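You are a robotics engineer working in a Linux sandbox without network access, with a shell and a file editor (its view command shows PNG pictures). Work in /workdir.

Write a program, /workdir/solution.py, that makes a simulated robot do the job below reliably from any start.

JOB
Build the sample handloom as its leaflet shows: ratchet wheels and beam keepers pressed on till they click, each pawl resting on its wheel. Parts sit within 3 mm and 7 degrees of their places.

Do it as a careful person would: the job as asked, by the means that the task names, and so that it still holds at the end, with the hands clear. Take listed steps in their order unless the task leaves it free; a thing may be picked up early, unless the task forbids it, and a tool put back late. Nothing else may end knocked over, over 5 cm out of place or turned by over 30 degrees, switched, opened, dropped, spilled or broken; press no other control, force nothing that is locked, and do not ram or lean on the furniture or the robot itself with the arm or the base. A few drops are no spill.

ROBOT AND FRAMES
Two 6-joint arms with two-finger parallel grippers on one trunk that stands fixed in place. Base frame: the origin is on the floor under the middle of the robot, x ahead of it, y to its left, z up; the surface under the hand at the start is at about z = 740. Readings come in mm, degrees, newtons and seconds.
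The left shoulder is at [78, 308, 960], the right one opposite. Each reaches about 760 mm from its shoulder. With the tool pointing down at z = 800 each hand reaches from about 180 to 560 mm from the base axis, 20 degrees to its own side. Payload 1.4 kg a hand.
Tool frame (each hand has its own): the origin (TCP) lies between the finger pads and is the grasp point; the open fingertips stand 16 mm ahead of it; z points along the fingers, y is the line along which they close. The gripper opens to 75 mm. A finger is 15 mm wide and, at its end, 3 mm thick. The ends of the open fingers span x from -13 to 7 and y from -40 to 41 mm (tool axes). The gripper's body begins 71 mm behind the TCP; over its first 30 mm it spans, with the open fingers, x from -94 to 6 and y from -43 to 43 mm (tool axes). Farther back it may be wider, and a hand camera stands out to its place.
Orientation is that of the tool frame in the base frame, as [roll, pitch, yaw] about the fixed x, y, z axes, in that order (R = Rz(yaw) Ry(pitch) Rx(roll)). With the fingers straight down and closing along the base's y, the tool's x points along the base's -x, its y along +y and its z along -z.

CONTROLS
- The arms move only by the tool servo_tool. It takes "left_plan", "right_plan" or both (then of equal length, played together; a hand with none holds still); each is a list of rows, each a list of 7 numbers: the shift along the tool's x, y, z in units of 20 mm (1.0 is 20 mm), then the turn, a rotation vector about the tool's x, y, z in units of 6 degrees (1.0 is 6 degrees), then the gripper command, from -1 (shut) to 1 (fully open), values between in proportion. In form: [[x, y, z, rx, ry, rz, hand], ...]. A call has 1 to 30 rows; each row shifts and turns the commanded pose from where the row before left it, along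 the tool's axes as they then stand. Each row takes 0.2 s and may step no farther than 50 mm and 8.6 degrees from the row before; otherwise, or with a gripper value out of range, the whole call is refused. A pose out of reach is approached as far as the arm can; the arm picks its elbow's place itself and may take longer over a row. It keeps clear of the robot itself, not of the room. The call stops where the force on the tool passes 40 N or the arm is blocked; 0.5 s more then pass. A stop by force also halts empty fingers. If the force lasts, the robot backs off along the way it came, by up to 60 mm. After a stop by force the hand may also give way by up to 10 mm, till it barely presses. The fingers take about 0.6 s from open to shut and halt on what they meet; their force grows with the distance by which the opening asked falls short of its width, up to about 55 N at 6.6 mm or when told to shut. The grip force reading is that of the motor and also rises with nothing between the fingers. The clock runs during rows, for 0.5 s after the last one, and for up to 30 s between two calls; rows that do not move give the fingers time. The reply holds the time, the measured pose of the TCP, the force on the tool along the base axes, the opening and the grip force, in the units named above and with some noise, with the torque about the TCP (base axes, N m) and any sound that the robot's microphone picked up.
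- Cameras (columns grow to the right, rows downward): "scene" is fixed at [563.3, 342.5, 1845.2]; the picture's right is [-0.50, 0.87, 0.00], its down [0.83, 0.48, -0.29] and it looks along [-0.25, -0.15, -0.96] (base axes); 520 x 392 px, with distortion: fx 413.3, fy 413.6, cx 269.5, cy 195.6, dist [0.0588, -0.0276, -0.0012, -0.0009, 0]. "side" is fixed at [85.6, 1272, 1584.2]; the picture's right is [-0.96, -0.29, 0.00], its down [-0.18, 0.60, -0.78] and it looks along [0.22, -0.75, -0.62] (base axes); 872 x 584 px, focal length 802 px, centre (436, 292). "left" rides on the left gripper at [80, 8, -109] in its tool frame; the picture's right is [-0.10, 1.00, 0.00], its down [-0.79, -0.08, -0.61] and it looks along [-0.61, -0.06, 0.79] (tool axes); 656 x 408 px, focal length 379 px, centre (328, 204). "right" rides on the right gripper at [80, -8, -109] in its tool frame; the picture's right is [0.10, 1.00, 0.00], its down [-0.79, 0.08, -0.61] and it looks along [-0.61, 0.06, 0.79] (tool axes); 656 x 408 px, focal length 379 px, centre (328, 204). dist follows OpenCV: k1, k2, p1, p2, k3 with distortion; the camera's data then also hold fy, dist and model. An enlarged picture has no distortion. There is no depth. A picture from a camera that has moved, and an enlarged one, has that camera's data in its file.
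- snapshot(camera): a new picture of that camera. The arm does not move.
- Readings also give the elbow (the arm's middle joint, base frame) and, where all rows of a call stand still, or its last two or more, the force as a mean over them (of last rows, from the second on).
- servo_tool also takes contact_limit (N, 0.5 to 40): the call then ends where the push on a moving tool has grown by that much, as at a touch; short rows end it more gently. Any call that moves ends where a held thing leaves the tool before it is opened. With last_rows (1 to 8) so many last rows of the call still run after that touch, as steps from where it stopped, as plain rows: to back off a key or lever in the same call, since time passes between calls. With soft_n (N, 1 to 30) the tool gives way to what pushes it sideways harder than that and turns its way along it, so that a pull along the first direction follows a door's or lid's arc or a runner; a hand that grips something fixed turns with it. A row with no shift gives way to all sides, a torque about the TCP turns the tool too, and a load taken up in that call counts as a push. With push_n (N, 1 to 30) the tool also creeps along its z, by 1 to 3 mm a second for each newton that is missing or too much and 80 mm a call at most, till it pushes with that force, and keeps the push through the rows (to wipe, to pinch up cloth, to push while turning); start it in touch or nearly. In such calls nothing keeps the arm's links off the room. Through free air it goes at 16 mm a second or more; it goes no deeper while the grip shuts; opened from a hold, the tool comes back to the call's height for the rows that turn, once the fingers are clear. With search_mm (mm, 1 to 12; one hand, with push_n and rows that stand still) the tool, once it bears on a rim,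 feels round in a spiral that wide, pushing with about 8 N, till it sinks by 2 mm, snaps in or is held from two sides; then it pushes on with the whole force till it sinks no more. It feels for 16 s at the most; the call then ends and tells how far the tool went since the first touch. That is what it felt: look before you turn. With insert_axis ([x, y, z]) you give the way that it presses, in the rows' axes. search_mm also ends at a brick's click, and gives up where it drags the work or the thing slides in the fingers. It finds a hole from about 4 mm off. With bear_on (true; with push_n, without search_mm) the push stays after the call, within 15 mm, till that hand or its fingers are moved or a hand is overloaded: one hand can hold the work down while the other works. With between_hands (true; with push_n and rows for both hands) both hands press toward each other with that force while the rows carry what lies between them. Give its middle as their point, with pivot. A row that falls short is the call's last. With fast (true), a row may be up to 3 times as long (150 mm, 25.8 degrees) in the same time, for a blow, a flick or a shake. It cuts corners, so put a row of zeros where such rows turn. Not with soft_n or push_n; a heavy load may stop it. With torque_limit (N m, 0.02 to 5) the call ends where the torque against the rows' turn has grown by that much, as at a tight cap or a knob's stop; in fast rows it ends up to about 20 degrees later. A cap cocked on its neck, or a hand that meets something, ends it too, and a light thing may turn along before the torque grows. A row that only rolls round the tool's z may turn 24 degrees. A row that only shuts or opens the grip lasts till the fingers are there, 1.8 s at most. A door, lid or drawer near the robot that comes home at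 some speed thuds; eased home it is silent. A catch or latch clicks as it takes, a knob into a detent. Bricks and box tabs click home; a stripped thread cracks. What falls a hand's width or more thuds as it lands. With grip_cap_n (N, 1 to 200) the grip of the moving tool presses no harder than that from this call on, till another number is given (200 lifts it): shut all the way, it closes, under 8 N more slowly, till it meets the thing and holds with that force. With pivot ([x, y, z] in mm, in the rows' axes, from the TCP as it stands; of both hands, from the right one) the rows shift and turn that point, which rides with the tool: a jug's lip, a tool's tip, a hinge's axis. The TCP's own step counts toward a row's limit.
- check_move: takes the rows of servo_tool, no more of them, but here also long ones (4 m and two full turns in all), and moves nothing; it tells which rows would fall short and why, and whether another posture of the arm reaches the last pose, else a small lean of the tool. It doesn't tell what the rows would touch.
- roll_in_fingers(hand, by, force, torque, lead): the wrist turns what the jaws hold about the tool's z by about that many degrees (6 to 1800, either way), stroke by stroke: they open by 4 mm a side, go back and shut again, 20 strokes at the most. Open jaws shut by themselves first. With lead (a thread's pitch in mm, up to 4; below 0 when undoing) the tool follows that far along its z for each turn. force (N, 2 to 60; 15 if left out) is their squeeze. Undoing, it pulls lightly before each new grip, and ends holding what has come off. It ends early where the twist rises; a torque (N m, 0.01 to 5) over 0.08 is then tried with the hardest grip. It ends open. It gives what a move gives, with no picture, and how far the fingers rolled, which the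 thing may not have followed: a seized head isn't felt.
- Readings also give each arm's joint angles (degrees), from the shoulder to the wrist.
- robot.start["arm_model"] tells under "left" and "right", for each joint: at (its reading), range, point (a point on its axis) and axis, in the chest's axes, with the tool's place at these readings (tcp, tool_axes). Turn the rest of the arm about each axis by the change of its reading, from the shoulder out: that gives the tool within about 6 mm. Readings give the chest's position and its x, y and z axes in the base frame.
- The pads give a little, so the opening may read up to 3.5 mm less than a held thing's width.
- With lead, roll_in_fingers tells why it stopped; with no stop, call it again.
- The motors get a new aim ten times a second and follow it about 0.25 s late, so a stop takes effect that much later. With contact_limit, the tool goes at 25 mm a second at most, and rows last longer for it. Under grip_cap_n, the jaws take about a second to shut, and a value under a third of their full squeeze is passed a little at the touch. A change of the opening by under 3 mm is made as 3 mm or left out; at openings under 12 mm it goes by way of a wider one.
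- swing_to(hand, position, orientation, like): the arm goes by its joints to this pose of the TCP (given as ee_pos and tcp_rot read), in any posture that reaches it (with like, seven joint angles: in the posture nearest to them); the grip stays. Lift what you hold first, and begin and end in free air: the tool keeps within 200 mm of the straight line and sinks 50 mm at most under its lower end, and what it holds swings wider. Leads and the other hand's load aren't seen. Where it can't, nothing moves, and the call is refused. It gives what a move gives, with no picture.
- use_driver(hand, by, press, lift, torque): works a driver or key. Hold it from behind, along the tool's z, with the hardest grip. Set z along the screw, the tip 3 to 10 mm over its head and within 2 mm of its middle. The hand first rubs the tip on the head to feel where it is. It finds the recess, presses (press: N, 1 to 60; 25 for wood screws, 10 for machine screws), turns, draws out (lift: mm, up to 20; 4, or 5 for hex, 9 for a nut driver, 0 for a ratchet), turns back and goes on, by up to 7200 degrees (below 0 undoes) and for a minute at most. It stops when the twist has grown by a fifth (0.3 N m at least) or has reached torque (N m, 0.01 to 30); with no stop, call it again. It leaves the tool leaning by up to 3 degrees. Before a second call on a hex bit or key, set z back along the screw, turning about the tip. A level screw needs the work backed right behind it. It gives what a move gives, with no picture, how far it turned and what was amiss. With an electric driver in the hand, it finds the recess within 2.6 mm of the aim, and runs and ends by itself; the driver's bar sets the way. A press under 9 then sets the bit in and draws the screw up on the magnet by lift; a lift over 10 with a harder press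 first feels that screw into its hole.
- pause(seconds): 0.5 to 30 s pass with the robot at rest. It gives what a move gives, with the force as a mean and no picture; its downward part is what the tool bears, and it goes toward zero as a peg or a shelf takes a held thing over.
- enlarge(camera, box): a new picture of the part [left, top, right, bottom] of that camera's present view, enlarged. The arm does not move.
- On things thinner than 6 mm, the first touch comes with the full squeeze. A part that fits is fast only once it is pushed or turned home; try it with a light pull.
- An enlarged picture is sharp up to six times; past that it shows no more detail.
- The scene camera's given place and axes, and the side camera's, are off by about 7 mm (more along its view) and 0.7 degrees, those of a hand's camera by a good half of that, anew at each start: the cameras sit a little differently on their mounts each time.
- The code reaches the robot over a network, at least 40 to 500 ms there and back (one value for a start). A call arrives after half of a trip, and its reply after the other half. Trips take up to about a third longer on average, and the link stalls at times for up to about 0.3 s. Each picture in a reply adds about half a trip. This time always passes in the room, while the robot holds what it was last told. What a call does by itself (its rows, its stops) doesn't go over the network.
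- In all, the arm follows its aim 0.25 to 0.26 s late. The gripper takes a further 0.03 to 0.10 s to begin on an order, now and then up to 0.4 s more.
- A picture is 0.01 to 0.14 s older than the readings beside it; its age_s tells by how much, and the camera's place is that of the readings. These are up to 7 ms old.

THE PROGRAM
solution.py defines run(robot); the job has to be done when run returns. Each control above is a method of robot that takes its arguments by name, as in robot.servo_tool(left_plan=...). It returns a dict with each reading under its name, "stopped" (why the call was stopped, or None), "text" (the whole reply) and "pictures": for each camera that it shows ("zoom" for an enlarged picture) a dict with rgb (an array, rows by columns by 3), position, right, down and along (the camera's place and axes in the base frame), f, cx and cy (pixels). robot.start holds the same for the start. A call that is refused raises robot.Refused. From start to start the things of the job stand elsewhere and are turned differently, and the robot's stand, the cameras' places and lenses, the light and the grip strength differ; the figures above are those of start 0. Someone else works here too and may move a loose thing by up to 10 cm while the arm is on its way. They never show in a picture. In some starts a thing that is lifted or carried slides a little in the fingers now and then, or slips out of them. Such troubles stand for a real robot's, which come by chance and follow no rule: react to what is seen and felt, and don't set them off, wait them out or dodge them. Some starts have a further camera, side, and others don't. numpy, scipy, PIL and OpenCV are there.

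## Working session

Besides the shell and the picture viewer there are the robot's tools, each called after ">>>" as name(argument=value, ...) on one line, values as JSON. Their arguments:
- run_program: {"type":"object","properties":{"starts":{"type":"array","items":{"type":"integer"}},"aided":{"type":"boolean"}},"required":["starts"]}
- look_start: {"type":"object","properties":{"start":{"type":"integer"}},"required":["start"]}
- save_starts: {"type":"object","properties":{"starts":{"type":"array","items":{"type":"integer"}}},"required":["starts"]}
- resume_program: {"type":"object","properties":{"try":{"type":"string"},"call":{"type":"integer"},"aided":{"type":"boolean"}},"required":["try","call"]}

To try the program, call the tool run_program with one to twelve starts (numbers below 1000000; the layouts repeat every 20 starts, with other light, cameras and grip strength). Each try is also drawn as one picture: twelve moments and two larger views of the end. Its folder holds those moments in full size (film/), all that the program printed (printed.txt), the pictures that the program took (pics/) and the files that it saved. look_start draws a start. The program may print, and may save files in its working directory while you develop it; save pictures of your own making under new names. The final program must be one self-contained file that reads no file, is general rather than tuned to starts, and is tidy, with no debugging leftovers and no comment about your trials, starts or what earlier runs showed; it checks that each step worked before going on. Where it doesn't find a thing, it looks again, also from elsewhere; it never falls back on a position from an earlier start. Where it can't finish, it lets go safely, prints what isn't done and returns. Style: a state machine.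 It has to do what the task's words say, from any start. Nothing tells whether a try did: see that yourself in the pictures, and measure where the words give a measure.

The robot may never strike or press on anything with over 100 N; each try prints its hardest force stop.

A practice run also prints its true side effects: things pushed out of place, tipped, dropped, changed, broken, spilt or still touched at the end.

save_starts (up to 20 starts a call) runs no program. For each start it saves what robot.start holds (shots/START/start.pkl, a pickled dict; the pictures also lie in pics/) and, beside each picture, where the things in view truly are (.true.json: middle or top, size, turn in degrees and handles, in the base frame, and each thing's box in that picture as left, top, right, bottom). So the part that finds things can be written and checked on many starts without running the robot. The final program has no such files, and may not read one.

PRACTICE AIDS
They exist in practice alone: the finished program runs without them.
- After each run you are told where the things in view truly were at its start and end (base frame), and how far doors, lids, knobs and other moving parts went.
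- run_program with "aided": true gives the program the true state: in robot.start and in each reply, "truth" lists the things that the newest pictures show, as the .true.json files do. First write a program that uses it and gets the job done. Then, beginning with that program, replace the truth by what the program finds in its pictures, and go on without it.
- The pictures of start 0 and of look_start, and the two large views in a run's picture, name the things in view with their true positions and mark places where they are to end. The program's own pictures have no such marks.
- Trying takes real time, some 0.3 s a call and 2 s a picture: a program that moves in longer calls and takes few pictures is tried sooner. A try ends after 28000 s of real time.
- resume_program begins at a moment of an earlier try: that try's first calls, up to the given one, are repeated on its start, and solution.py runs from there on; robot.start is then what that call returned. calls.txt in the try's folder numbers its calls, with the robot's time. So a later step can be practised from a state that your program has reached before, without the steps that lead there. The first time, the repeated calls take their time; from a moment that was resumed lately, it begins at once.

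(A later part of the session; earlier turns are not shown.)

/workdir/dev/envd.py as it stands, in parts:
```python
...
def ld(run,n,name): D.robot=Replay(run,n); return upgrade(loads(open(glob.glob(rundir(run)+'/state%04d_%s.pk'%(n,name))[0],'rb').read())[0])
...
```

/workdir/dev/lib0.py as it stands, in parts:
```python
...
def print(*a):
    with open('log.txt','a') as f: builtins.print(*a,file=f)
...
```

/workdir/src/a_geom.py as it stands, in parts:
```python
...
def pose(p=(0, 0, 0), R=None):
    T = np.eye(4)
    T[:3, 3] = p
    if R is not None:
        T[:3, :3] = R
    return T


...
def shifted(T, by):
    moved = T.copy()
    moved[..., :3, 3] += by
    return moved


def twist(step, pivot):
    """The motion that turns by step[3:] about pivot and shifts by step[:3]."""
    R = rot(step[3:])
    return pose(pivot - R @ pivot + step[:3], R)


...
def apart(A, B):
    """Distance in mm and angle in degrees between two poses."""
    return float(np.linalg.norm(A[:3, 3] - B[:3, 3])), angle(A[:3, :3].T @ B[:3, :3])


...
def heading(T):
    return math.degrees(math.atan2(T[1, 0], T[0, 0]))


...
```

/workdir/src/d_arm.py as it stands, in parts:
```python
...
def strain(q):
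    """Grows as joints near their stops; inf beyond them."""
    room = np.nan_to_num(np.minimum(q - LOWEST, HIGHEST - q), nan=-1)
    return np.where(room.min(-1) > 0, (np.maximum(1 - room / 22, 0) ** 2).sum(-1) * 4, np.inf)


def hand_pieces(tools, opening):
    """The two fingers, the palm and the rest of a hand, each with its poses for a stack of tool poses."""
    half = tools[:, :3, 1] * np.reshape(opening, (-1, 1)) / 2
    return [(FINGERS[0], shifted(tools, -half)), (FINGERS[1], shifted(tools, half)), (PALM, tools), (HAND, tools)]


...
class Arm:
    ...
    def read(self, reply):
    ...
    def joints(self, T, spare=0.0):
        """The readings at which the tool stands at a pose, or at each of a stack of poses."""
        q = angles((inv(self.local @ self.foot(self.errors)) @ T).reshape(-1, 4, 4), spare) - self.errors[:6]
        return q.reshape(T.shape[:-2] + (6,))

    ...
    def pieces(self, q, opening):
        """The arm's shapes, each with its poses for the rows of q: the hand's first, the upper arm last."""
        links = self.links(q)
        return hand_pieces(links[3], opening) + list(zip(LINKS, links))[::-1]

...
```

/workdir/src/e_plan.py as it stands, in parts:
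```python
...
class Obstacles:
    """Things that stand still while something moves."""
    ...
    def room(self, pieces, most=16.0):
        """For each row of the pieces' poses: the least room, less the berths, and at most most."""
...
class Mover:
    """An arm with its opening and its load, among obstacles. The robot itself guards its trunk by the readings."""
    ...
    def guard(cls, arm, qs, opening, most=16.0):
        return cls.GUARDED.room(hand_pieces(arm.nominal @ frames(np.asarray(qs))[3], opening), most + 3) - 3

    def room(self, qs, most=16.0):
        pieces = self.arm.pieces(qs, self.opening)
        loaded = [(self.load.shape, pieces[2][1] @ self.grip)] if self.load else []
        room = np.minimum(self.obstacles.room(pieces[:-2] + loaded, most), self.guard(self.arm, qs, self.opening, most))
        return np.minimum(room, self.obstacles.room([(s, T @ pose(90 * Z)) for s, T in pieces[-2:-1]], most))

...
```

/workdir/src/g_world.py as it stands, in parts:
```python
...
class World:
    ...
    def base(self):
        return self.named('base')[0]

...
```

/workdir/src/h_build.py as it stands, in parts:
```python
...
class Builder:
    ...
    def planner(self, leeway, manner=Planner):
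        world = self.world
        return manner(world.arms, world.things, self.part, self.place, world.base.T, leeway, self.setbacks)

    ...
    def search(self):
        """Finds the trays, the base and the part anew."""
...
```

```bash
cd /workdir; cat > dev/t.py <<'EOF'
exec(open('/workdir/dev/envd.py').read())
for run,n in (('056_start176',726),('056_start168',762)):
    b=ld(run,n,'plan'); w=b.world
    print(run,'base',w.base.T[:3,3],heading(w.base.T),'place',b.place.T[:3,3],[ (t.name,t.T[:2,3].round(),round(heading(t.T))) for t in w.holders])
    P=b.planner(3.0); k=P.kind
    tools=k.tools[k.fits]; ops=k.openings[k.fits]
    seen=[]
    for arm in w.arms:
        print(arm.name,'errors',arm.errors)
        for T,o in zip(tools,ops):
            t=shifted(P.goals[0],P.short)@T
            if t[2,2]>0.1 or any(apart(t,s)[1]<1 and a is arm for a,s in seen): continue
            seen.append((arm,t))
            qs=[arm.joints(x) for x in (t,t@pose(-45*Z),shifted(t,P.out))]
            if not np.isfinite(qs[0]).all(): continue
            s=''
            if np.isfinite(qs).all():
                rs=sorted((Mover(arm,[th],o).obstacles.room(arm.pieces(np.array(qs),o)[:-1]).min(),th.name) for th in P.things)[:2]
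                s='%s g%.0f'%([(round(float(r),1),n) for r,n in rs],Mover.guard(arm,qs,o).min())
            print('  z',t[:3,2].round(2).tolist(),'x',t[:3,0].round(1).tolist(),qs[0].round(),np.array([strain(q) for q in qs]),s)
EOF
python3 dev/t.py
```

```text
056_start176 base [394.3 199.1 762. ] -11.091041048415988 place [  85.  -100.    40.6] [('fittings tray', array([ 453., -125.]), 0), ('frame tray', array([490., 640.]), -6), ('base', array([394., 199.]), -11)]
left errors [ -0.4   0.6   0.1  -0.7   1.5   3.7 -16.8   8.3   0.9   0.   -0.6]
  z [-0.0, -0.0, -1.0] x [1.0, -0.2, -0.0] [ -31.   42.   82.   56.   -2. -164.] [inf inf inf] [(-4.6, 'pinned side'), (4.2, 'warp beam')] g16
  z [-0.0, -0.0, -1.0] x [-1.0, 0.2, 0.0] [-28.  68.  34.  79.  -2.  13.] [2.5 inf inf] 
  z [0.38, -0.07, -0.92] x [0.9, -0.2, 0.4] [ -35.   29.  114.   17.    7. -161.] [inf inf inf] [(-7.2, 'pinned side'), (-2.4, 'post')] g16
  z [0.38, -0.07, -0.92] x [-0.9, 0.2, -0.4] [-31.  39.  88.  32.   6.  15.] [0. 0. 0.] [(-2.3, 'pinned side'), (4.4, 'warp beam')] g16
  z [0.69, -0.14, -0.71] x [0.7, -0.1, 0.7] [ -39.   31.  135.  -27.   18. -163.] [inf inf inf] [(-10.9, 'post'), (-8.3, 'pinned side')] g16
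  z [0.69, -0.14, -0.71] x [-0.7, 0.1, -0.7] [-34.  27. 119.  -8.  15.  13.] [0. 0. 0.] [(-11.2, 'wheel'), (-5.7, 'pinned side')] g16
  z [0.91, -0.18, -0.38] x [0.4, -0.1, 0.9] [ -41.   53.  141.  -78.   26. -171.] [inf inf inf] [(-31.2, 'wheel'), (-27.7, 'rail')] g16
  z [0.91, -0.18, -0.38] x [-0.4, 0.1, -0.9] [-38.  33. 138. -56.  23.   8.] [0. 0. 0.] [(-21.8, 'rail'), (-19.0, 'wheel')] g16
  z [0.98, -0.19, -0.0] x [0.0, 0.0, 1.0] [ -41.   80.  126. -116.   29. -183.] [inf inf inf] [(-30.2, 'pinned side'), (-24.4, 'rail')] g16
  z [0.98, -0.19, -0.0] x [-0.0, -0.0, -1.0] [ -41.   59.  140. -108.   29.   -3.] [inf inf inf] [(-35.8, 'trunk'), (-24.9, 'rail')] g16
right errors [ -0.3   0.6  -0.1  -0.9   2.2   2.5 -17.2   4.7   0.2  -0.2  -0.5]
  z [0.38, -0.07, -0.92] x [0.9, -0.2, 0.4] [ 53.  56.  64.  51. -22. 116.] [3.9 3.3 inf] [(-7.2, 'pinned side'), (-2.4, 'post')] g16
  z [0.38, -0.07, -0.92] x [-0.9, 0.2, -0.4] [ 45.  70.  29.  69. -20. -56.] [1.9 3.8 0. ] [(-2.3, 'pinned side'), (4.4, 'warp beam')] g16
  z [0.69, -0.14, -0.71] x [0.7, -0.1, 0.7] [ 59.  55.  81.  26. -43. 115.] [3.8 2.3 inf] [(-10.9, 'post'), (-8.3, 'pinned side')] g16
  z [0.69, -0.14, -0.71] x [-0.7, 0.1, -0.7] [ 52.  52.  70.  34. -41. -56.] [0. 0. 0.] [(-11.2, 'wheel'), (-5.7, 'pinned side')] g16
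  z [0.91, -0.18, -0.38] x [0.4, -0.1, 0.9] [ 62.  62.  90.  -6. -64. 126.] [inf inf inf] [(-31.2, 'wheel'), (-27.7, 'rail')] g16
  z [0.91, -0.18, -0.38] x [-0.4, 0.1, -0.9] [ 58.  51.  89.  -1. -61. -48.] [0. 0. 0.] [(-21.8, 'rail'), (-19.0, 'wheel')] g16
  z [0.98, -0.19, -0.0] x [0.0, 0.0, 1.0] [ 62.  83.  84. -75. -75. 176.] [inf inf inf] [(-26.4, 'trunk'), (-25.3, 'rail')] g16
  z [0.98, -0.19, -0.0] x [-0.0, -0.0, -1.0] [ 62.  66.  96. -70. -75.  -4.] [1.3 2.8 1.9] [(-28.0, 'trunk'), (-23.3, 'rail')] g16
056_start168 base [384.9 208.4 762. ] 2.3272295711818085 place [  85.  -100.    40.6] [('fittings tray', array([ 363., -130.]), -1), ('frame tray', array([345., 626.]), 1), ('base', array([385., 208.]), 2)]
left errors [ 0.1  0.3 -0.3  0.1  0.3  0.4 -6.9  6.2 -1.3  0.  -0.3]
  z [-0.38, -0.02, -0.92] x [0.9, 0.0, -0.4] [ -24.   72.   25.  103.  -10. -156.] [inf inf inf] 
  z [-0.0, -0.0, -1.0] x [1.0, 0.0, -0.0] [ -29.   41.   84.   55.   -0. -150.] [inf inf inf] [(-4.5, 'pinned side'), (4.3, 'warp beam')] g16
  z [-0.0, -0.0, -1.0] x [-1.0, -0.0, 0.0] [-24.  63.  44.  74.  -0.  25.] [0.6 4.8 4.1] [(2.2, 'pinned side'), (4.3, 'warp beam')] g16
  z [0.38, 0.02, -0.92] x [0.9, 0.0, 0.4] [ -34.   29.  113.   20.   13. -146.] [inf inf inf] [(-7.3, 'pinned side'), (-2.2, 'post')] g16
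  z [0.38, 0.02, -0.92] x [-0.9, -0.0, -0.4] [-28.  38.  90.  33.  11.  28.] [0. 0. 0.] [(-2.5, 'pinned side'), (4.4, 'warp beam')] g16
  z [0.71, 0.03, -0.71] x [0.7, 0.0, 0.7] [ -40.   31.  132.  -20.   28. -148.] [inf inf inf] [(-10.8, 'post'), (-8.4, 'pinned side')] g16
  z [0.71, 0.03, -0.71] x [-0.7, -0.0, -0.7] [-34.  27. 118.  -4.  24.  26.] [0. 0. 0.] [(-11.2, 'wheel'), (-5.8, 'pinned side')] g16
  z [0.92, 0.04, -0.38] x [0.4, 0.0, 0.9] [ -43.   51.  138.  -69.   41. -159.] [inf inf inf] [(-31.2, 'wheel'), (-27.4, 'rail')] g16
  z [0.92, 0.04, -0.38] x [-0.4, -0.0, -0.9] [-39.  33. 136. -50.  37.  18.] [0. 0. 0.] [(-21.7, 'rail'), (-19.4, 'wheel')] g16
  z [1.0, 0.04, -0.0] x [0.0, 0.0, 1.0] [ -43.   79.  124. -113.   45. -180.] [inf inf inf] [(-39.8, 'pinned side'), (-24.2, 'rail')] g16
  z [1.0, 0.04, -0.0] x [-0.0, -0.0, -1.0] [ -43.   58.  138. -105.   45.   -0.] [inf inf inf] [(-35.6, 'trunk'), (-32.2, 'rail')] g16
right errors [  0.1   0.7  -0.2  -1.9  -0.4  -0.5 -14.6   5.9  -1.2   0.2  -0.8]
  z [0.38, 0.02, -0.92] x [0.9, 0.0, 0.4] [ 51.  57.  63.  47. -16. 134.] [inf inf inf] [(-7.3, 'pinned side'), (-2.2, 'post')] g16
  z [0.71, 0.03, -0.71] x [0.7, 0.0, 0.7] [ 56.  52.  88.  12. -34. 136.] [inf inf inf] [(-10.8, 'post'), (-8.4, 'pinned side')] g16
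  z [0.71, 0.03, -0.71] x [-0.7, -0.0, -0.7] [ 50.  53.  71.  25. -31. -38.] [0. 0. 0.] [(-11.2, 'wheel'), (-5.8, 'pinned side')] g16
  z [0.92, 0.04, -0.38] x [0.4, 0.0, 0.9] [ 59.  61.  98. -29. -50. 149.] [inf inf inf] [(-31.2, 'wheel'), (-27.4, 'rail')] g16
  z [0.92, 0.04, -0.38] x [-0.4, -0.0, -0.9] [ 55.  51.  95. -18. -47. -27.] [0. 0. 0.] [(-21.7, 'rail'), (-19.4, 'wheel')] g16
  z [1.0, 0.04, -0.0] x [0.0, 0.0, 1.0] [ 59.  83.  88. -78. -56. 179.] [inf inf inf] [(-38.4, 'fittings tray'), (-24.6, 'rail')] g16
  z [1.0, 0.04, -0.0] x [-0.0, -0.0, -1.0] [ 59.  65. 100. -72. -56.  -1.] [0.4 1.1 1.3] [(-23.2, 'rail'), (-18.5, 'trunk')] g16
```

View /workdir/runs/056_start176/film.png

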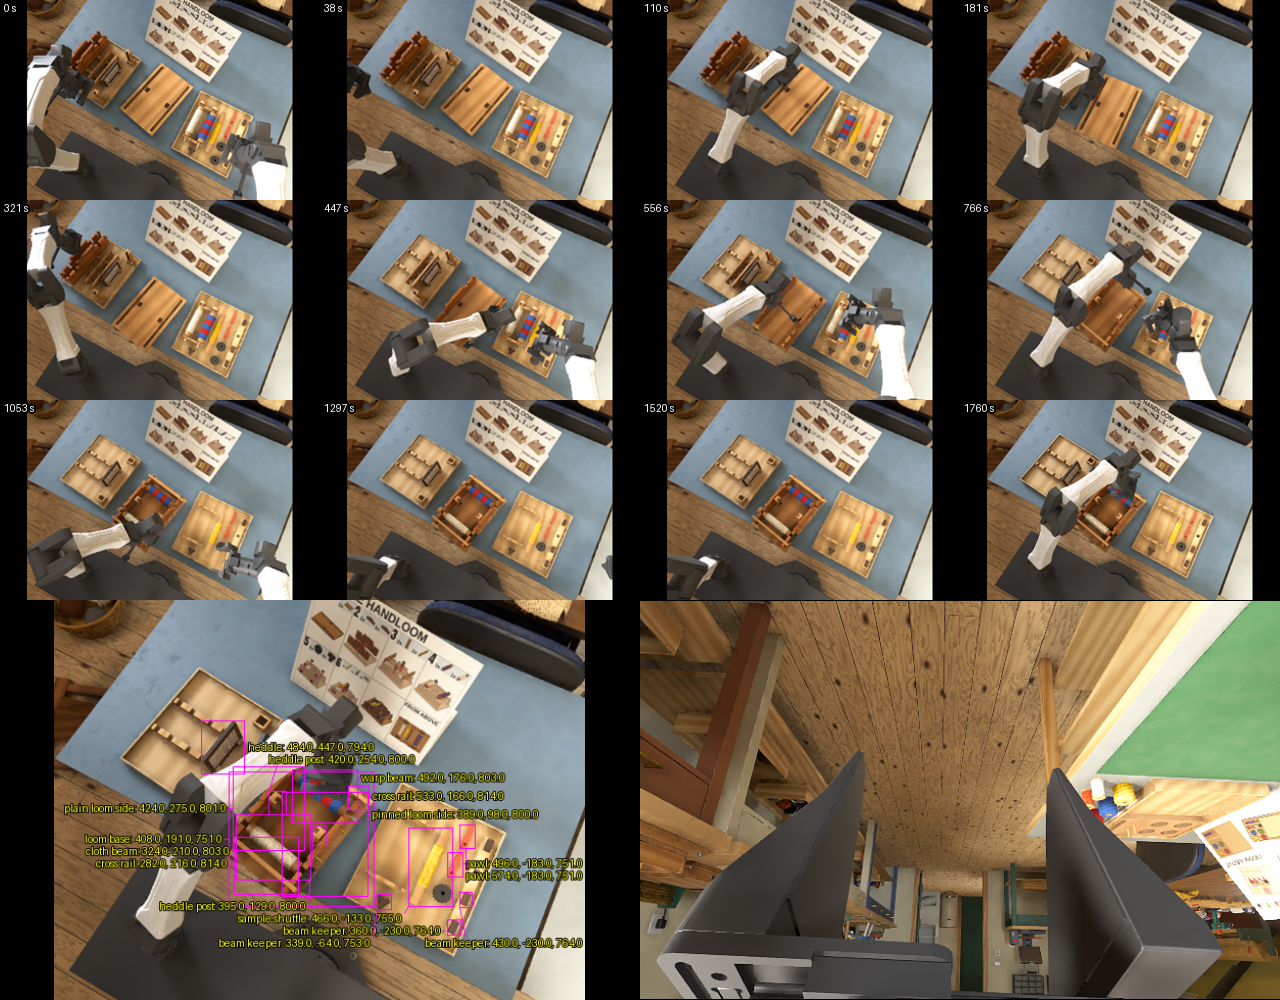

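```bash
cd /workdir; grep -n -A12 "wheel" src/b_models.py | head -60; cat > dev/t.py <<'EOF'
exec(open('/workdir/dev/envd.py').read())
for run,n in (('056_start176',726),):
    b=ld(run,n,'plan'); w=b.world
    P=b.planner(3.0); k=P.kind
    T,o=k.tools[k.fits],k.openings[k.fits][0]
    ts=shifted(P.goals[0],P.short)@T; t0=[t for t in ts if t[2,2]<-.99 and t[0,0]<0][0]
    c=shifted(P.goals[0],P.short)[:3,3]; arm=w.arms[0]
    for a in range(-6,28,3):
        t=twist(np.r_[0,0,0,-np.radians(a)*w.base.T[:3,1]],c)@t0
        qs=[arm.joints(x) for x in (t,t@pose(-45*Z),shifted(t,P.out))]
        print(a,t[:3,2].round(2),np.array([strain(q) for q in qs]),np.array([Obstacles(P.things).room([p])[0] for p in hand_pieces(t[None],o)]))
EOF
python3 dev/t.py; grep -E "==|SETB|PLAN|EXAM|GUESS|ident" runs/056_start178/log.txt | awk '$1>820 && $1<1200' | cut -c1-150 | grep -v GUESS
```

```text
57:def wheel_shape():
58-    """Its flanks mirror whatever is near, so only the toothed rims of its faces are looked for."""
59-    rim = [turn(Z, 22.5 * k + a) @ (r, 0, 0) for k in range(16) for a, r in ((-8, 20), (-2.5, 22), (2.5, 22), (8, 20))]
60-    body = Solid([turn(Z, 22.5 * k) @ (21, 0, z) for k in range(16) for z in (-6.9, 6.9)], METAL, seen=False)
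61-    face = Solid([turn(Z, 45 * k) @ (16, 0, z) for k in range(8) for z in (-7, 7)], GREY, seen=False)
62-    lines = [(a + z * Z, b + z * Z) for a, b in zip(rim, rim[1:] + rim[:1]) for z in (-7, 7)]
63-    return Shape([body, face], mirrored(lambda s: ((0, 0, 7 * s), Z, 4.6)), lines, spacing=1.5)
64-
65-
66-def pawl_shape():
67-    """The origin is the middle of the hole; x runs to the tip."""
68-    shank = Solid([(x, s * y, z) for x, y in ((4, 7.5), (52, 4.8), (54.7, 0)) for s in (-1, 1) for z in (-5, 5)], RED)
69-    return Shape([rod(ORIGIN, Z, (-5, 5), 9, RED), shank], holes=mirrored(lambda s: ((0, 0, 5 * s), Z, 4.3)), spacing=1.5)
--
121:    'wheel': wheel_shape(),
122-    'pawl': pawl_shape(),
123-    'keeper': keeper_shape(),
124-}
125-
126-# The heights at which parts can rest on the things that hold them.
127-FLOORS = {'base': 0.0, 'frame tray': 5.5, 'fittings tray': 5.5}
128-
129-# The gap between the keepers' rack and the rim of their tray, which is a hair narrower than a keeper's stem.
130-GAP = Shape([box((-130, 130), (-121, -113), (4, 18), ANY)])
131-
132-# Where the parts are packed, in the frame of their tray.
133-PACKING = {
--
138:    + [('wheel', flat(x, -50, 13)) for x in (-115, -45)] + [('pawl', flat(x, -50, 11)) for x in (8, 86)]
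139-    + [('keeper', flat(x, -98, 27)) for x in (-105, -35, 35, 105)],
140-}
141-
142-
-6 [-0.1  0.  -1. ] [inf inf inf] [ 9.9  1.8 16.  16. ]
-3 [-0.1  0.  -1. ] [inf inf inf] [ 9.9  1.8 16.  16. ]
0 [-0. -0. -1.] [2.5 inf inf] [ 9.9  2.1 16.  16. ]
3 [ 0.1 -0.  -1. ] [0.2 2.2 1.1] [ 9.9  2.1 16.  16. ]
6 [ 0.1 -0.  -1. ] [0.  0.3 0. ] [ 9.9  2.1 16.  16. ]
9 [ 0.1 -0.  -1. ] [0. 0. 0.] [ 9.9  2.  16.  16. ]
12 [ 0.2 -0.  -1. ] [0. 0. 0.] [ 9.9  2.  16.  16. ]
15 [ 0.2 -0.1 -1. ] [0. 0. 0.] [ 9.9  1.9 16.  16. ]
18 [ 0.3 -0.1 -0.9] [0. 0. 0.] [ 9.9  1.9 16.  16. ]
21 [ 0.3 -0.1 -0.9] [0. 0. 0.] [ 9.9 -0.9 16.  16. ]
24 [ 0.4 -0.1 -0.9] [0. 0. 0.] [ 9.9 -3.8 16.  16. ]
27 [ 0.5 -0.1 -0.9] [0. 0. 0.] [ 9.9 -5.7 16.  10.4]
821 == check wheel clock 1295 real 1113
827 == choose wheel clock 1300 real 1118
827 == plan keeper clock 1300 real 1118
827    PLAN keeper 0.7 [('left', 'place')]
827 == spot keeper clock 1300 real 1119
830    SETBACK the keeper is not where it was
830 == recover keeper clock 1307 real 1122
834 == search keeper clock 1313 real 1123
847    ident 11s [(32, 48), (72, 140), (68, 139)]
847    EXAMINE ('0.39', 'from', array([ 243.3, -115.7,  767. ]), 'to', array([ 221. , -140.7,  759.8]), 'up', [0.98, -0.05, -0.18])
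856    ident 7s [(89, 99), (126, 138), (59, 141)]
856    EXAMINE ('0.72', 'from', array([ 207.8, -136.4,  752.7]), 'to', array([ 207. , -135.3,  755.8]), 'up', [-0.17, -0.99, 0.01])
856 == plan keeper clock 1363 real 1168
856    PLAN keeper 16.9 [('left', 'pass'), ('right', 'place')]
856 == spot keeper clock 1363 real 1172
861    SETBACK the keeper is not where it was
861 == recover keeper clock 1386 real 1178
865 == search keeper clock 1392 real 1180
878    ident 10s [(88, 99), (127, 138), (58, 142)]
878    EXAMINE ('0.63', 'from', array([ 207. , -135.6,  755.8]), 'to', array([ 207.1, -135.3,  755.8]), 'up', [-0.17, -0.99, 0.01])
886    ident 8s [(29, 72), (1, 98), (0, 116)]
886    EXAMINE ('0.06', 'from', array([ 196. , -248.4,  756.8]), 'to', array([ 195.1, -246.4,  755.2]), 'up', [0.0, -0.04, 1.0])
894    ident 27s [(32, 66), (0, 140), (0, 117)]
894    EXAMINE ('-0.02', 'from', array([ 215.9, -267.3,  753. ]), 'to', array([ 217.3, -269.9,  755.9]), 'up', [0.85, -0.06, 0.52])
920    ident 13s [(19, 71), (56, 139), (67, 123)]
920    EXAMINE ('0.34', 'from', array([238.6, 568.9, 780. ]), 'to', array([236.6, 574.4, 781.2]), 'up', [1.0, 0.1, 0.03])
928    ident 24s [(20, 35), (9, 55), (40, 72)]
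928    EXAMINE ('0.17', 'from', array([258.8, -10.9, 769.4]), 'to', array([264.3, -17. , 751.7]), 'up', [-0.01, -0.04, -1.0])
936    ident 27s [(27, 64), (31, 138), (65, 138)]
936    EXAMINE ('0.38', 'from', array([473.5, 556.1, 780. ]), 'to', array([484.8, 551.4, 779.2]), 'up', [0.85, -0.18, 0.5])
944    ident 33s [(12, 23), (10, 14), (35, 41)]
944    EXAMINE ('0.25', 'from', array([394. ,  -6.6, 770.1]), 'to', array([411.4, -12.1, 744.5]), 'up', [-1.0, 0.02, -0.03])
990    ident 16s [(8, 30), (32, 131), (43, 130)]
990    EXAMINE ('0.37', 'from', array([161. , -93. , 751.7]), 'to', array([176.4, -76.5, 755. ]), 'up', [0.0, -0.01, 1.0])
999    ident 31s [(13, 83), (44, 126)]
999    EXAMINE ('0.24', 'from', array([ 161.8, -118. ,  756.7]), 'to', array([ 147.2, -141.4,  761.3]), 'up', [0.76, -0.52, -0.38])
1009    ident 23s [(33, 120), (13, 69)]
1009    EXAMINE ('0.31', 'from', array([161.9, -40.5, 751.7]), 'to', array([150.7, -18.9, 786.7]), 'up', [-0.57, 0.04, 0.82])
1018    ident 12s [(0, 1), (12, 61), (33, 121)]
1018    EXAMINE ('0.31', 'from', array([164.8, -62.1, 756.8]), 'to', array([153.3, -42.9, 784.9]), 'up', [-0.38, 0.65, 0.65])
1018 == plan keeper clock 1804 real 1675
1018    PLAN keeper 16.4 [('left', 'pass'), ('right', 'place')]
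1018 == spot keeper clock 1804 real 1680
1024    SETBACK the keeper is not where it was
1024 == recover keeper clock 1834 real 1690
1028 == search keeper clock 1839 real 1692
1041    ident 37s [(83, 100), (126, 139), (56, 143)]
1041    EXAMINE ('0.54', 'from', array([ 208. , -134.9,  755.8]), 'to', array([ 207.1, -135.3,  755.8]), 'up', [-0.17, -0.99, 0.01])
1051    ident 30s [(23, 64), (0, 143), (2, 145)]
1051    EXAMINE ('0.10', 'from', array([ 186.6, -215.3,  751.8]), 'to', array([ 183.2, -209.1,  752.5]), 'up', [0.04, 0.08, -1.0])
1059    ident 46s [(26, 71), (11, 129), (0, 111)]
1059    EXAMINE ('0.04', 'from', array([ 196.8, -248.9,  756.8]), 'to', array([ 198.7, -252.4,  758. ]), 'up', [0.03, -0.46, 0.89])
1085    ident 14s [(22, 31), (15, 19), (34, 57)]
1085    EXAMINE ('0.26', 'from', array([257.9, -11.4, 758.5]), 'to', array([267.3, -16.3, 745.2]), 'up', [0.99, -0.17, -0.02])
1093    ident 15s [(27, 65), (63, 138), (83, 113)]
1093    EXAMINE ('0.42', 'from', array([238.4, 567. , 783.8]), 'to', array([231.5, 560.8, 780.5]), 'up', [0.0, 0.14, 0.99])
1101    ident 12s [(51, 95), (50, 141), (53, 140)]
1101    EXAMINE ('0.33', 'from', array([478.4, 555.6, 783.8]), 'to', array([483.4, 558.3, 783.5]), 'up', [0.03, 0.55, 0.84])
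1109    ident 23s [(30, 83), (73, 122), (64, 139)]
1109    EXAMINE ('0.33', 'from', array([204.9, 129. , 756.8]), 'to', array([208.5, 133.4, 754.5]), 'up', [0.04, -0.65, 0.76])
1155    ident 15s [(10, 140), (16, 71)]
1155    EXAMINE ('0.22', 'from', array([145.2, 120.6, 756.7]), 'to', array([145.8, 119.8, 758.8]), 'up', [-0.41, -0.01, 0.91])
1165    ident 16s [(59, 141), (1, 108)]
1165    EXAMINE ('0.15', 'from', array([144.9,  54.7, 753. ]), 'to', array([148.3,  78.9, 754.9]), 'up', [-0.03, -0.84, 0.54])
1175    ident 9s [(59, 139), (0, 67)]
1175    EXAMINE ('0.14', 'from', array([143.8,  93.2, 756.7]), 'to', array([142.9, 111.7, 757.6]), 'up', [0.39, 0.46, 0.8])
1185    ident 7s [(1, 139), (57, 123)]
1185    EXAMINE ('0.14', 'from', array([148.3, -74.7, 756.7]), 'to', array([152. , -59.1, 756.6]), 'up', [-0.28, 0.34, 0.9])
1185    SETBACK the keeper is not to be found
1185 == recover keeper clock 2271 real 2198
1189 == search keeper clock 2283 real 2201
```

```bash
cd /workdir; cd runs/056_start178; awk '$1>=856 && $1<=861 || $1>=1018 && $1<=1024' log.txt | cut -c1-260; ls | grep -E "^f.*_(82[89]|830|86[01]|102[34])\.jpg|z_id08"; cd ../..; python3 - <<'EOF'
import cv2,glob,numpy as np
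d='runs/056_start178/'
a=cv2.imread(d+'z_id0856.jpg'); fs=sorted(glob.glob(d+'f*_861.jpg')+glob.glob(d+'f*_1024.jpg'))
ims=[cv2.imread(f) for f in fs[:1]+fs[-1:]]; b=np.hstack(ims); a=cv2.resize(a,(b.shape[1],int(a.shape[0]*b.shape[1]/a.shape[1])))
cv2.imwrite('v/a.png',np.vstack([a,b])); print(fs)
EOF
```

```text
856    ident 7s [(89, 99), (126, 138), (59, 141)]
856    EXAMINE ('0.72', 'from', array([ 207.8, -136.4,  752.7]), 'to', array([ 207. , -135.3,  755.8]), 'up', [-0.17, -0.99, 0.01])
856 == plan keeper clock 1363 real 1168
856    PLAN keeper 16.9 [('left', 'pass'), ('right', 'place')]
856 == spot keeper clock 1363 real 1172
861    fit 130  sc 23 cam [ 0.3  0.4 -2.5] 0.1 | keeper 0.00/55 [ 0.1 -0.8 -0. ] 0.0 | fittings tray 0.73/93 [ 0.1 -0.2  0. ] 0.1 0.1s
861    SETBACK the keeper is not where it was
861 == recover keeper clock 1386 real 1178
1018    ident 12s [(0, 1), (12, 61), (33, 121)]
1018    EXAMINE ('0.31', 'from', array([164.8, -62.1, 756.8]), 'to', array([153.3, -42.9, 784.9]), 'up', [-0.38, 0.65, 0.65])
1018 == plan keeper clock 1804 real 1675
1018    PLAN keeper 16.4 [('left', 'pass'), ('right', 'place')]
1018 == spot keeper clock 1804 real 1680
1024    fit 165  sc 24 cam [-0.   0.3 -1.9] 0.1 | keeper 0.00/61 [ 1.3 -0.1  0. ] 0.2 | fittings tray 0.74/90 [ 0.2 -0.1  0. ] 0.1 0.1s
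1024    SETBACK the keeper is not where it was
1024 == recover keeper clock 1834 real 1690
f0122_830.jpg
f0130_861.jpg
f0165_1024.jpg
z_id0847.jpg
z_id0856.jpg
z_id0878.jpg
z_id0886.jpg
z_id0894.jpg
['runs/056_start178/f0130_861.jpg', 'runs/056_start178/f0165_1024.jpg']
```

View /workdir/v/a.png

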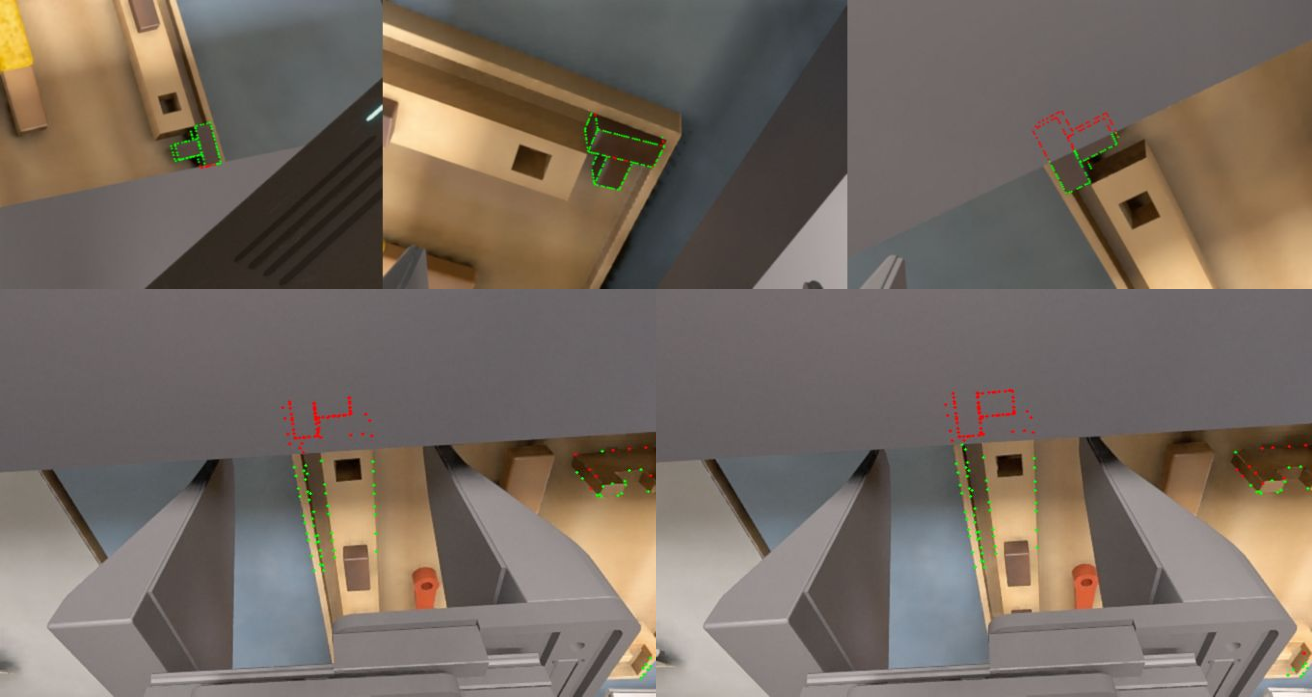

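```bash
cd /workdir; sed -n 1,260p src/c_vision.py; grep -n -B2 -A28 "^def cast" src/a_geom.py
```

```text
# ---------------------------------------------------------------- seeing

class Thing:
    """A shape with a pose in the base frame; holder is the tray or base that it rests on."""

    def __init__(self, name, shape, T, holder=None):
        self.name, self.shape, self.T, self.holder = name, shape, T, holder


class View:
    """A picture with the pose T of its camera (x right, y down, z ahead), and with that camera's tinge taken off.

    screens holds what hides things in this view alone."""

    def __init__(self, picture, T, tinge=(0, 0)):
        self.picture, self.T, self.f, self.screens = picture, T, picture['f'], []
        self.centre = np.array([picture['cx'], picture['cy']]) - 0.5
        self.rgb = cv2.GaussianBlur((picture['rgb'] / np.exp([0, *tinge])).astype(np.float32), (0, 0), 0.7)
        self.size = np.array(self.rgb.shape[1::-1])

    @property
    def eye(self):
        return self.T[:3, 3]

    def project(self, points):
        local = (np.asarray(points, float) - self.eye) @ self.T[:3, :3]
        return self.centre + self.f * local[..., :2] / np.maximum(local[..., 2:], 1.0), local[..., 2]

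    def rays(self, pixels):
        flat_part = (np.asarray(pixels, float) - self.centre) / self.f
        return np.concatenate([flat_part, np.ones_like(flat_part[..., :1])], -1) @ self.T[:3, :3].T

    def on_level(self, pixels, z):
        rays = self.rays(pixels)
        return self.eye + rays * (z - self.eye[2]) / rays[..., 2:]

    def shows(self, pixels, border=3):
        return ((pixels > border) & (pixels < self.size - 1 - border)).all(-1)

    def sample(self, pixels):
        return cv2.remap(self.rgb, pixels.astype(np.float32), None, cv2.INTER_LINEAR,
                         borderMode=cv2.BORDER_REPLICATE)


def cast(eye, rays, things, grow=lambda thing: 0.0):
    """For each ray: where it first meets one of the things, and the colour there."""
    nearest, colours = np.full(len(rays), np.inf), np.zeros(len(rays), int)
    ways = unit(rays)
    for thing in things:
        R = thing.T[:3, :3]
        local_eye = (eye - thing.T[:3, 3]) @ R
        to_middle = R @ (thing.shape.middle - local_eye)
        near = np.flatnonzero(to_middle @ to_middle - (ways @ to_middle) ** 2 < (thing.shape.reach + 3) ** 2)
        if len(near):
            at, solid = thing.shape.hit(local_eye, rays[near] @ R, grow(thing))
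            closer = (at < nearest[near]) & (at > 0)
            nearest[near[closer]] = at[closer]
            colours[near[closer]] = np.array([s.colour for s in thing.shape.solids])[solid[closer]]
    return nearest, colours


def chroma(rgb):
    """Hue and saturation as two numbers that shadows hardly change."""
    logs = np.log(rgb + 6.0)
    return logs[..., 1:] - logs[..., :1]


def likeness(rgb, colour):
    """From 0 to 1: how well rgb fits a colour of the palette."""
    model = PALETTE[colour]
    off = chroma(rgb) - model[..., :2]
    first = (off * model[..., 2:4]).sum(-1)
    second = (off * model[..., 4:6]).sum(-1)
    return np.exp(-0.5 * (first ** 2 + second ** 2))


def vote(rgb, colour):
    """The likeness of each pixel of a picture to a colour; a pale or a dark one must stand out as such, too."""
    light = np.log((rgb.mean(2) + 5) / (np.median(rgb.mean(2)) + 5))
    return likeness(rgb, colour) * (np.clip(4 * SHADES[colour] * light - 0.6, 0, 1) if colour in SHADES else 1)


class Freedom:
    """An uncertain motion of some things and views; each column of basis is one sigma of it."""

    def __init__(self, members, pivot, shift, tilt, axes=np.eye(3)):
        self.members, self.pivot = list(members), np.array(pivot, float)
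        sigmas = np.r_[np.broadcast_to(shift, 3), np.radians(np.broadcast_to(tilt, 3))]
        self.basis, self.moved = (np.kron(np.eye(2), axes) * sigmas)[:, sigmas > 0], np.zeros(6)

    def since(self, T):
        """Counts the motion from a pose of the first member."""
        self.moved = untwist(self.members[0].T @ inv(T), self.pivot)
        return self

    @property
    def amounts(self):
        return np.linalg.pinv(self.basis) @ self.moved

    def move(self, amounts):
        motion, self.moved = twist(self.basis @ amounts, self.pivot), self.moved + self.basis @ amounts
        for member in self.members:
            member.T = motion @ member.T

    def speeds(self, points):
        """How each point moves with each column: points by 3 by columns."""
        arms = (points - self.pivot)[:, None, :]
        return (self.basis[:3].T + np.cross(self.basis[3:].T, arms)).transpose(0, 2, 1)


class Marks:
    """Points on the edges of one thing that a view shows, and the edges found across them."""

    PEAKS = 6

    def __init__(self, view, thing, scene, most):
        self.view, self.thing, self.scene = view, thing, scene + view.screens
        points, tangents = thing.shape.outline(apply(inv(thing.T), view.eye))
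        points, tangents = apply(thing.T, points), tangents @ thing.T[:3, :3].T
        pixels, depth = view.project(points)
        ahead = view.project(points + 0.1 * tangents)[0] - pixels
        pace = np.linalg.norm(ahead, axis=1) * 10 * thing.shape.spacing
        keep = np.flatnonzero((depth > 40) & view.shows(pixels) & (pace > 0.25 * thing.shape.spacing * view.f / depth))
        keep = keep[(keep * 0.618034) % 1 < pace[keep] / 4]
        keep = keep[(keep * 0.414214) % 1 < 3 * most / max(len(keep), 1)]
        first = cast(view.eye, points[keep] - view.eye, self.scene, lambda t: -0.1 if t is thing else t.shape.fringe)[0]
        keep = keep[first > 1 - 1.0 / depth[keep]]
        keep = keep[(keep * 0.732051) % 1 < most / max(len(keep), 1)]
        self.points, self.pixels, self.depth = points[keep], pixels[keep], depth[keep]
        self.tangent = unit(ahead[keep]) if len(keep) else ahead[keep]
        self.normal = self.tangent[:, ::-1] * [-1, 1]
        self.noise = np.hypot(0.6, 0.2 * view.f / self.depth)

    def pull(self):
        """Pixels across the edge for each mm that a point moves."""
        back = -(self.normal * (self.pixels - self.view.centre)).sum(1, keepdims=True)
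        return np.hstack([self.normal * self.view.f, back]) / self.depth[:, None] @ self.view.T[:3, :3].T

    @property
    def agreement(self):
        """The share of the points that found an edge. The few across a long thing count as much as those along it."""
        found = self.normal[self.trust > 0.55]
        return np.trace(np.linalg.solve(self.normal.T @ self.normal + 4 * np.eye(2), found.T @ found)) / 2

    def slopes(self, freedoms):
        pull, columns = self.pull(), []
        for freedom in freedoms:
            sign = (self.thing in freedom.members) - (self.view in freedom.members)
            columns.append(sign * np.einsum('ni,nik->nk', pull, freedom.speeds(self.points)))
        return np.hstack(columns)

    def search(self, reach):
        """Finds the likeliest edges up to so many pixels to either side of each point."""
        view, reach = self.view, reach.astype(int)[:, None] + 4
        steps = np.arange(-reach.max(), reach.max() + 1)
        line = self.pixels[:, None] + steps[:, None] * self.normal[:, None]
        rgb = sum(view.sample(line + k * self.tangent[:, None]) for k in (-3, -1, 1, 3)) / 4
        change = np.linalg.norm(rgb[:, 2:] - rgb[:, :-2], axis=2)
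        strength = (change / (rgb[:, 1:-1].mean(2) + 30))[:, 2:-2]
        left, middle, right = change[:, 1:-3], change[:, 2:-2], change[:, 3:-1]
        weight = strength ** 2 / (strength ** 2 + 0.07 ** 2) * (0.7 + 0.3 * np.minimum(strength / 0.4, 1))
        weight *= (middle > left) & (middle >= right) & view.shows(line[:, 3:-3]) & (np.abs(steps[3:-3]) < reach - 2)
        self.sides = [cast(view.eye, view.rays(self.pixels + k * self.normal), self.scene)[1] for k in (-2.5, 2.5)]
        for colours, beside in zip(self.sides, (rgb[:, :-6], rgb[:, 6:])):
            weight *= 0.12 + 0.88 * likeness(beside, colours[:, None])
        offset = steps[3:-3] + 0.5 * (left - right) / np.minimum(left - 2 * middle + right, -1e-3)
        best = np.argsort(-weight * (1.3 - np.abs(steps[3:-3]) / reach), axis=1)[:, :self.PEAKS]
        self.offsets, self.weights = (np.take_along_axis(a, best, 1) for a in (offset, weight))


class Fit:
    """Moves the freedoms till the things' edges lie on the edges in the views.

    scene holds everything that may hide an edge; support tells afterwards, for each thing, the share
    of its edge points that found an edge, and count how many of them were in view."""

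    ALIKE = 5.0

    def __init__(self, views, things, scene, freedoms, starts=48, most=260):
        self.freedoms = freedoms
        self.cuts = np.cumsum([0] + [f.basis.shape[1] for f in freedoms])
        self.amounts, self.spread = np.concatenate([f.amounts for f in freedoms]), np.eye(self.cuts[-1])
        self.support, self.count, self.score = dict.fromkeys(things, 0.0), dict.fromkeys(things, 0), 0.0
        for scale, tries in ((1.0, starts), (0.25, starts // 4), (0.0, 0)):
            self.marks = [m for m in (Marks(v, t, scene, most) for v in views for t in things) if len(m.points)]
            if self.marks:
                self.settle(scale, tries + 1)

    def settle(self, scale, tries):
        slopes = [m.slopes(self.freedoms) for m in self.marks]
        for marks, J in zip(self.marks, slopes):
            doubt = np.linalg.norm(J, axis=1)
            marks.search(np.clip(3 * scale * np.maximum(doubt, np.percentile(doubt, 85)) + 4 * marks.noise.mean(), 5, 110))
        J = np.vstack(slopes)
        offsets, weights, noise = (np.concatenate([getattr(m, a) for m in self.marks]).astype(np.float32)
                                   for a in ('offsets', 'weights', 'noise'))
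        doubt = scale * np.linalg.norm(J, axis=1)

        def match(steps, width):
            miss = offsets - (steps @ J.T).astype(np.float32)[:, :, None]
            near = weights * np.exp(-0.5 * np.minimum((miss / width[:, None].astype(np.float32)) ** 2, 50))
            total = near.sum(2)
            merit = np.log1p(near.max(2) / 0.15).sum(1) / self.ALIKE - 0.5 * ((self.amounts + steps) ** 2).sum(1)
            return (near * miss).sum(2) / (total + 1e-9), total / (total + 0.15), merit

        steps = np.random.default_rng(0).normal(size=(8 * tries, J.shape[1])) * scale
        steps = steps[np.argsort(-match(steps, noise + 0.3 * doubt)[2])[:tries]]
        steps[0] = 0
        for stage, share in enumerate((0.35, 0.25, 0.18, 0.12, 0.08, 0.05, 0.03, 0.015, 0, 0, 0)):
            width = 1.3 * noise + share * doubt
            miss, trust, merit = match(steps, width)
            if stage in (4, 7):
                best = np.argsort(-merit)[:max(1, len(steps) // 2)]
                steps, miss, trust = steps[best], miss[best], trust[best]
            weighted = (trust / (self.ALIKE * (0.7 * width) ** 2))[:, None, :] * J.T
            firm = weighted @ J + np.eye(J.shape[1])
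            steps = steps + np.linalg.solve(firm, weighted @ miss[:, :, None] - (self.amounts + steps)[:, :, None])[..., 0]
        miss, trust, merit = match(steps, 1.3 * noise)
        best = merit.argmax()
        self.amounts, self.spread, self.score = self.amounts + steps[best], np.linalg.inv(firm[best]), merit[best]
        for freedom, amounts in zip(self.freedoms, np.split(steps[best], self.cuts[1:-1])):
            freedom.move(amounts)
        cuts = np.cumsum([len(m.points) for m in self.marks])[:-1]
        for marks, misses, trusts in zip(self.marks, np.split(miss[best], cuts), np.split(trust[best], cuts)):
            marks.miss, marks.trust = misses, trusts
        for thing in self.support:
            found = np.concatenate([m.trust > 0.55 for m in self.marks if m.thing is thing] + [[]])
            self.support[thing], self.count[thing] = found.sum() / max(len(found), 1), len(found)

    def hides(self, thing):
        """Whether too little of a thing is in view to tell anything by."""
        return self.count[thing] < 25

    def share(self, things):
        """The support of some things together."""
        return sum(self.support[t] * self.count[t] for t in things) / max(sum(self.count[t] for t in things), 1)

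    def shares(self, thing, least):
        """The support of a thing in each view that shows at least so many of its edge points."""
        return {m.view: (m.trust > 0.55).mean() for m in self.marks if m.thing is thing and len(m.trust) >= least}


def stencil(group, T, eye, level, cell, half):
    """The colours of a group of shapes at the pose T, as the eye sees them against a level, round T."""
    labels = np.zeros((2 * half + 1, 2 * half + 1), np.uint8)
    solids = [(apply(T @ local, s.corners), s.colour) for shape, local in group for s in shape.solids]
    for corners, colour in sorted(solids, key=lambda s: s[0][:, 2].max()):
        cells = ((eye + (corners - eye) * (level - eye[2]) / (corners[:, 2:] - eye[2]) - T[:3, 3])[:, :2] / cell + half)
        cv2.fillConvexPoly(labels, cv2.convexHull((cells * 8).astype(np.int32)), int(colour), shift=3)
    return labels


def hunt(view, group, screens, centre, span, cell, yaws, count):
    """Scores and poses of the likeliest places, by its colours, of a group of shapes that stands level.

    It is sought up to span from centre in x and y, wherever the screens don't hide the view."""
    corners = np.vstack([apply(local, shape.corners) for shape, local in group])
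    half = int(1.25 * np.linalg.norm(corners, axis=1).max() / cell) + 4
    level = centre[2] + corners[:, 2].mean()
    steps = [cell * np.arange(-n, n + 1) for n in (np.array(span) / cell).astype(int) + half]
```

```bash
cd /workdir; cat > dev/t.py <<'EOF'
exec(open('/workdir/dev/envd.py').read())
import re
for d in sorted(glob.glob('runs/056_start*')+glob.glob('runs/054_start*')):
    run=os.path.basename(d); f=sorted(glob.glob(d+'/state*_lay_out.pk'))
    if not f: continue
    n=int(os.path.basename(f[0])[5:9]); b=ld(run,n,'lay_out'); w=b.world
    js=glob.glob(d+'/*.txt')+glob.glob(d+'/*.json')
    tb=None
    for j in js:
        m=re.search(r'loom base middle \[([^\]]*)\]',open(j).read())
        if m: tb=np.array(eval(m.group(1))); break
    print(run,w.base.T[:3,3],tb,[a.errors[6:9] for a in w.arms])
print([os.path.basename(j) for j in js])
EOF
python3 dev/t.py
```

```text
054_start140 [341.8 178.8 762. ] None [array([-11.4,   7.7,   1.9]), array([-19.1,   8.2,   2.9])]
054_start143 [340.  247.2 762. ] None [array([3.5, 4.2, 1. ]), array([20.3,  0.4, -2.8])]
054_start145 [478.8 314.  762. ] None [array([-12. ,   7.2,   0.7]), array([-14.6,   8.1,  -0.5])]
054_start146 [399.  320.3 762. ] None [array([ 0.7,  9.7, -2. ]), array([-2.4,  7.5, -1.1])]
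054_start147 [363.9 266.9 762. ] None [array([-1.7,  4. , -0.9]), array([-26.6,  -1.6,   0.4])]
054_start148 [404.1 209.8 762. ] None [array([-10.6,   7.6,  -1.8]), array([-17.3,   6.5,   0.4])]
054_start152 [337.5 256.8 762. ] None [array([-10.9,   6. ,  -1.4]), array([-12.1,   9.3,  -2.2])]
054_start153 [412.7 184.  762. ] None [array([-19.9,   8.2,  -1.1]), array([-9.8,  7. , -1.2])]
054_start154 [414.1 242.4 762. ] None [array([-2.8,  8.6, -0.8]), array([-8.4,  5.5,  0.8])]
054_start156 [487.  202.5 762. ] None [array([-4.1,  7.5, -0.6]), array([-7.1,  6.2,  0.5])]
054_start159 [397.5 168.9 762. ] None [array([-1.8,  7.1, -1.2]), array([-6. ,  6.9, -1.8])]
054_start98 [327.6 323.  762. ] None [array([-4.2,  9.2, -3.3]), array([ 8.4,  5.1, -5.2])]
056_start160 [341.8 178.6 762. ] None [array([-11.5,   7.8,   1.3]), array([-18.6,   7.2,   3.1])]
056_start163 [339.6 250.4 762. ] None [array([ 3. ,  7.7, -1. ]), array([20.4,  4.1, -2. ])]
056_start165 [479.6 315.2 762. ] None [array([-10.7,   8.7,  -0.1]), array([-13.2,   8.6,   0.9])]
056_start168 [407.5 208.  762. ] None [array([-6.8,  6.5, -1.2]), array([-14.8,   5.9,  -0.5])]
056_start169 [441.3 221.7 762. ] None [array([24.5,  8.4, -0.9]), array([22.7,  4. ,  2.9])]
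056_start171 [534.1 201.2 762. ] None [array([12.6,  0.6, -5.1]), array([ 7.7, -8.5, -0.8])]
056_start172 [335.1 256.  762. ] None [array([-13. ,   5. ,  -0.4]), array([-13.7,   8.1,  -0.3])]
056_start173 [414.9 166.  762. ] None [array([-18.2,  -7.9,  -0.3]), array([ -7.2, -10.3,   0.2])]
056_start174 [413.8 226.8 762. ] None [array([-3.5, -7.1, -0.6]), array([-8.3, -9.5,  0.8])]
056_start176 [476. 203. 762.] None [array([-17.1,   8.4,   1.9]), array([-17.5,   5. ,   1. ])]
056_start178 [342.9 325.1 762. ] None [array([10.7, 11.3, -2.1]), array([21.7,  7.7, -1.2])]
056_start179 [393.3 168.5 762. ] None [array([-6.1,  6.4, -1.1]), array([-10.7,   6.9,  -0.4])]
['log.txt', 'calls.txt', 'printed.txt', 'piclist.txt']
```

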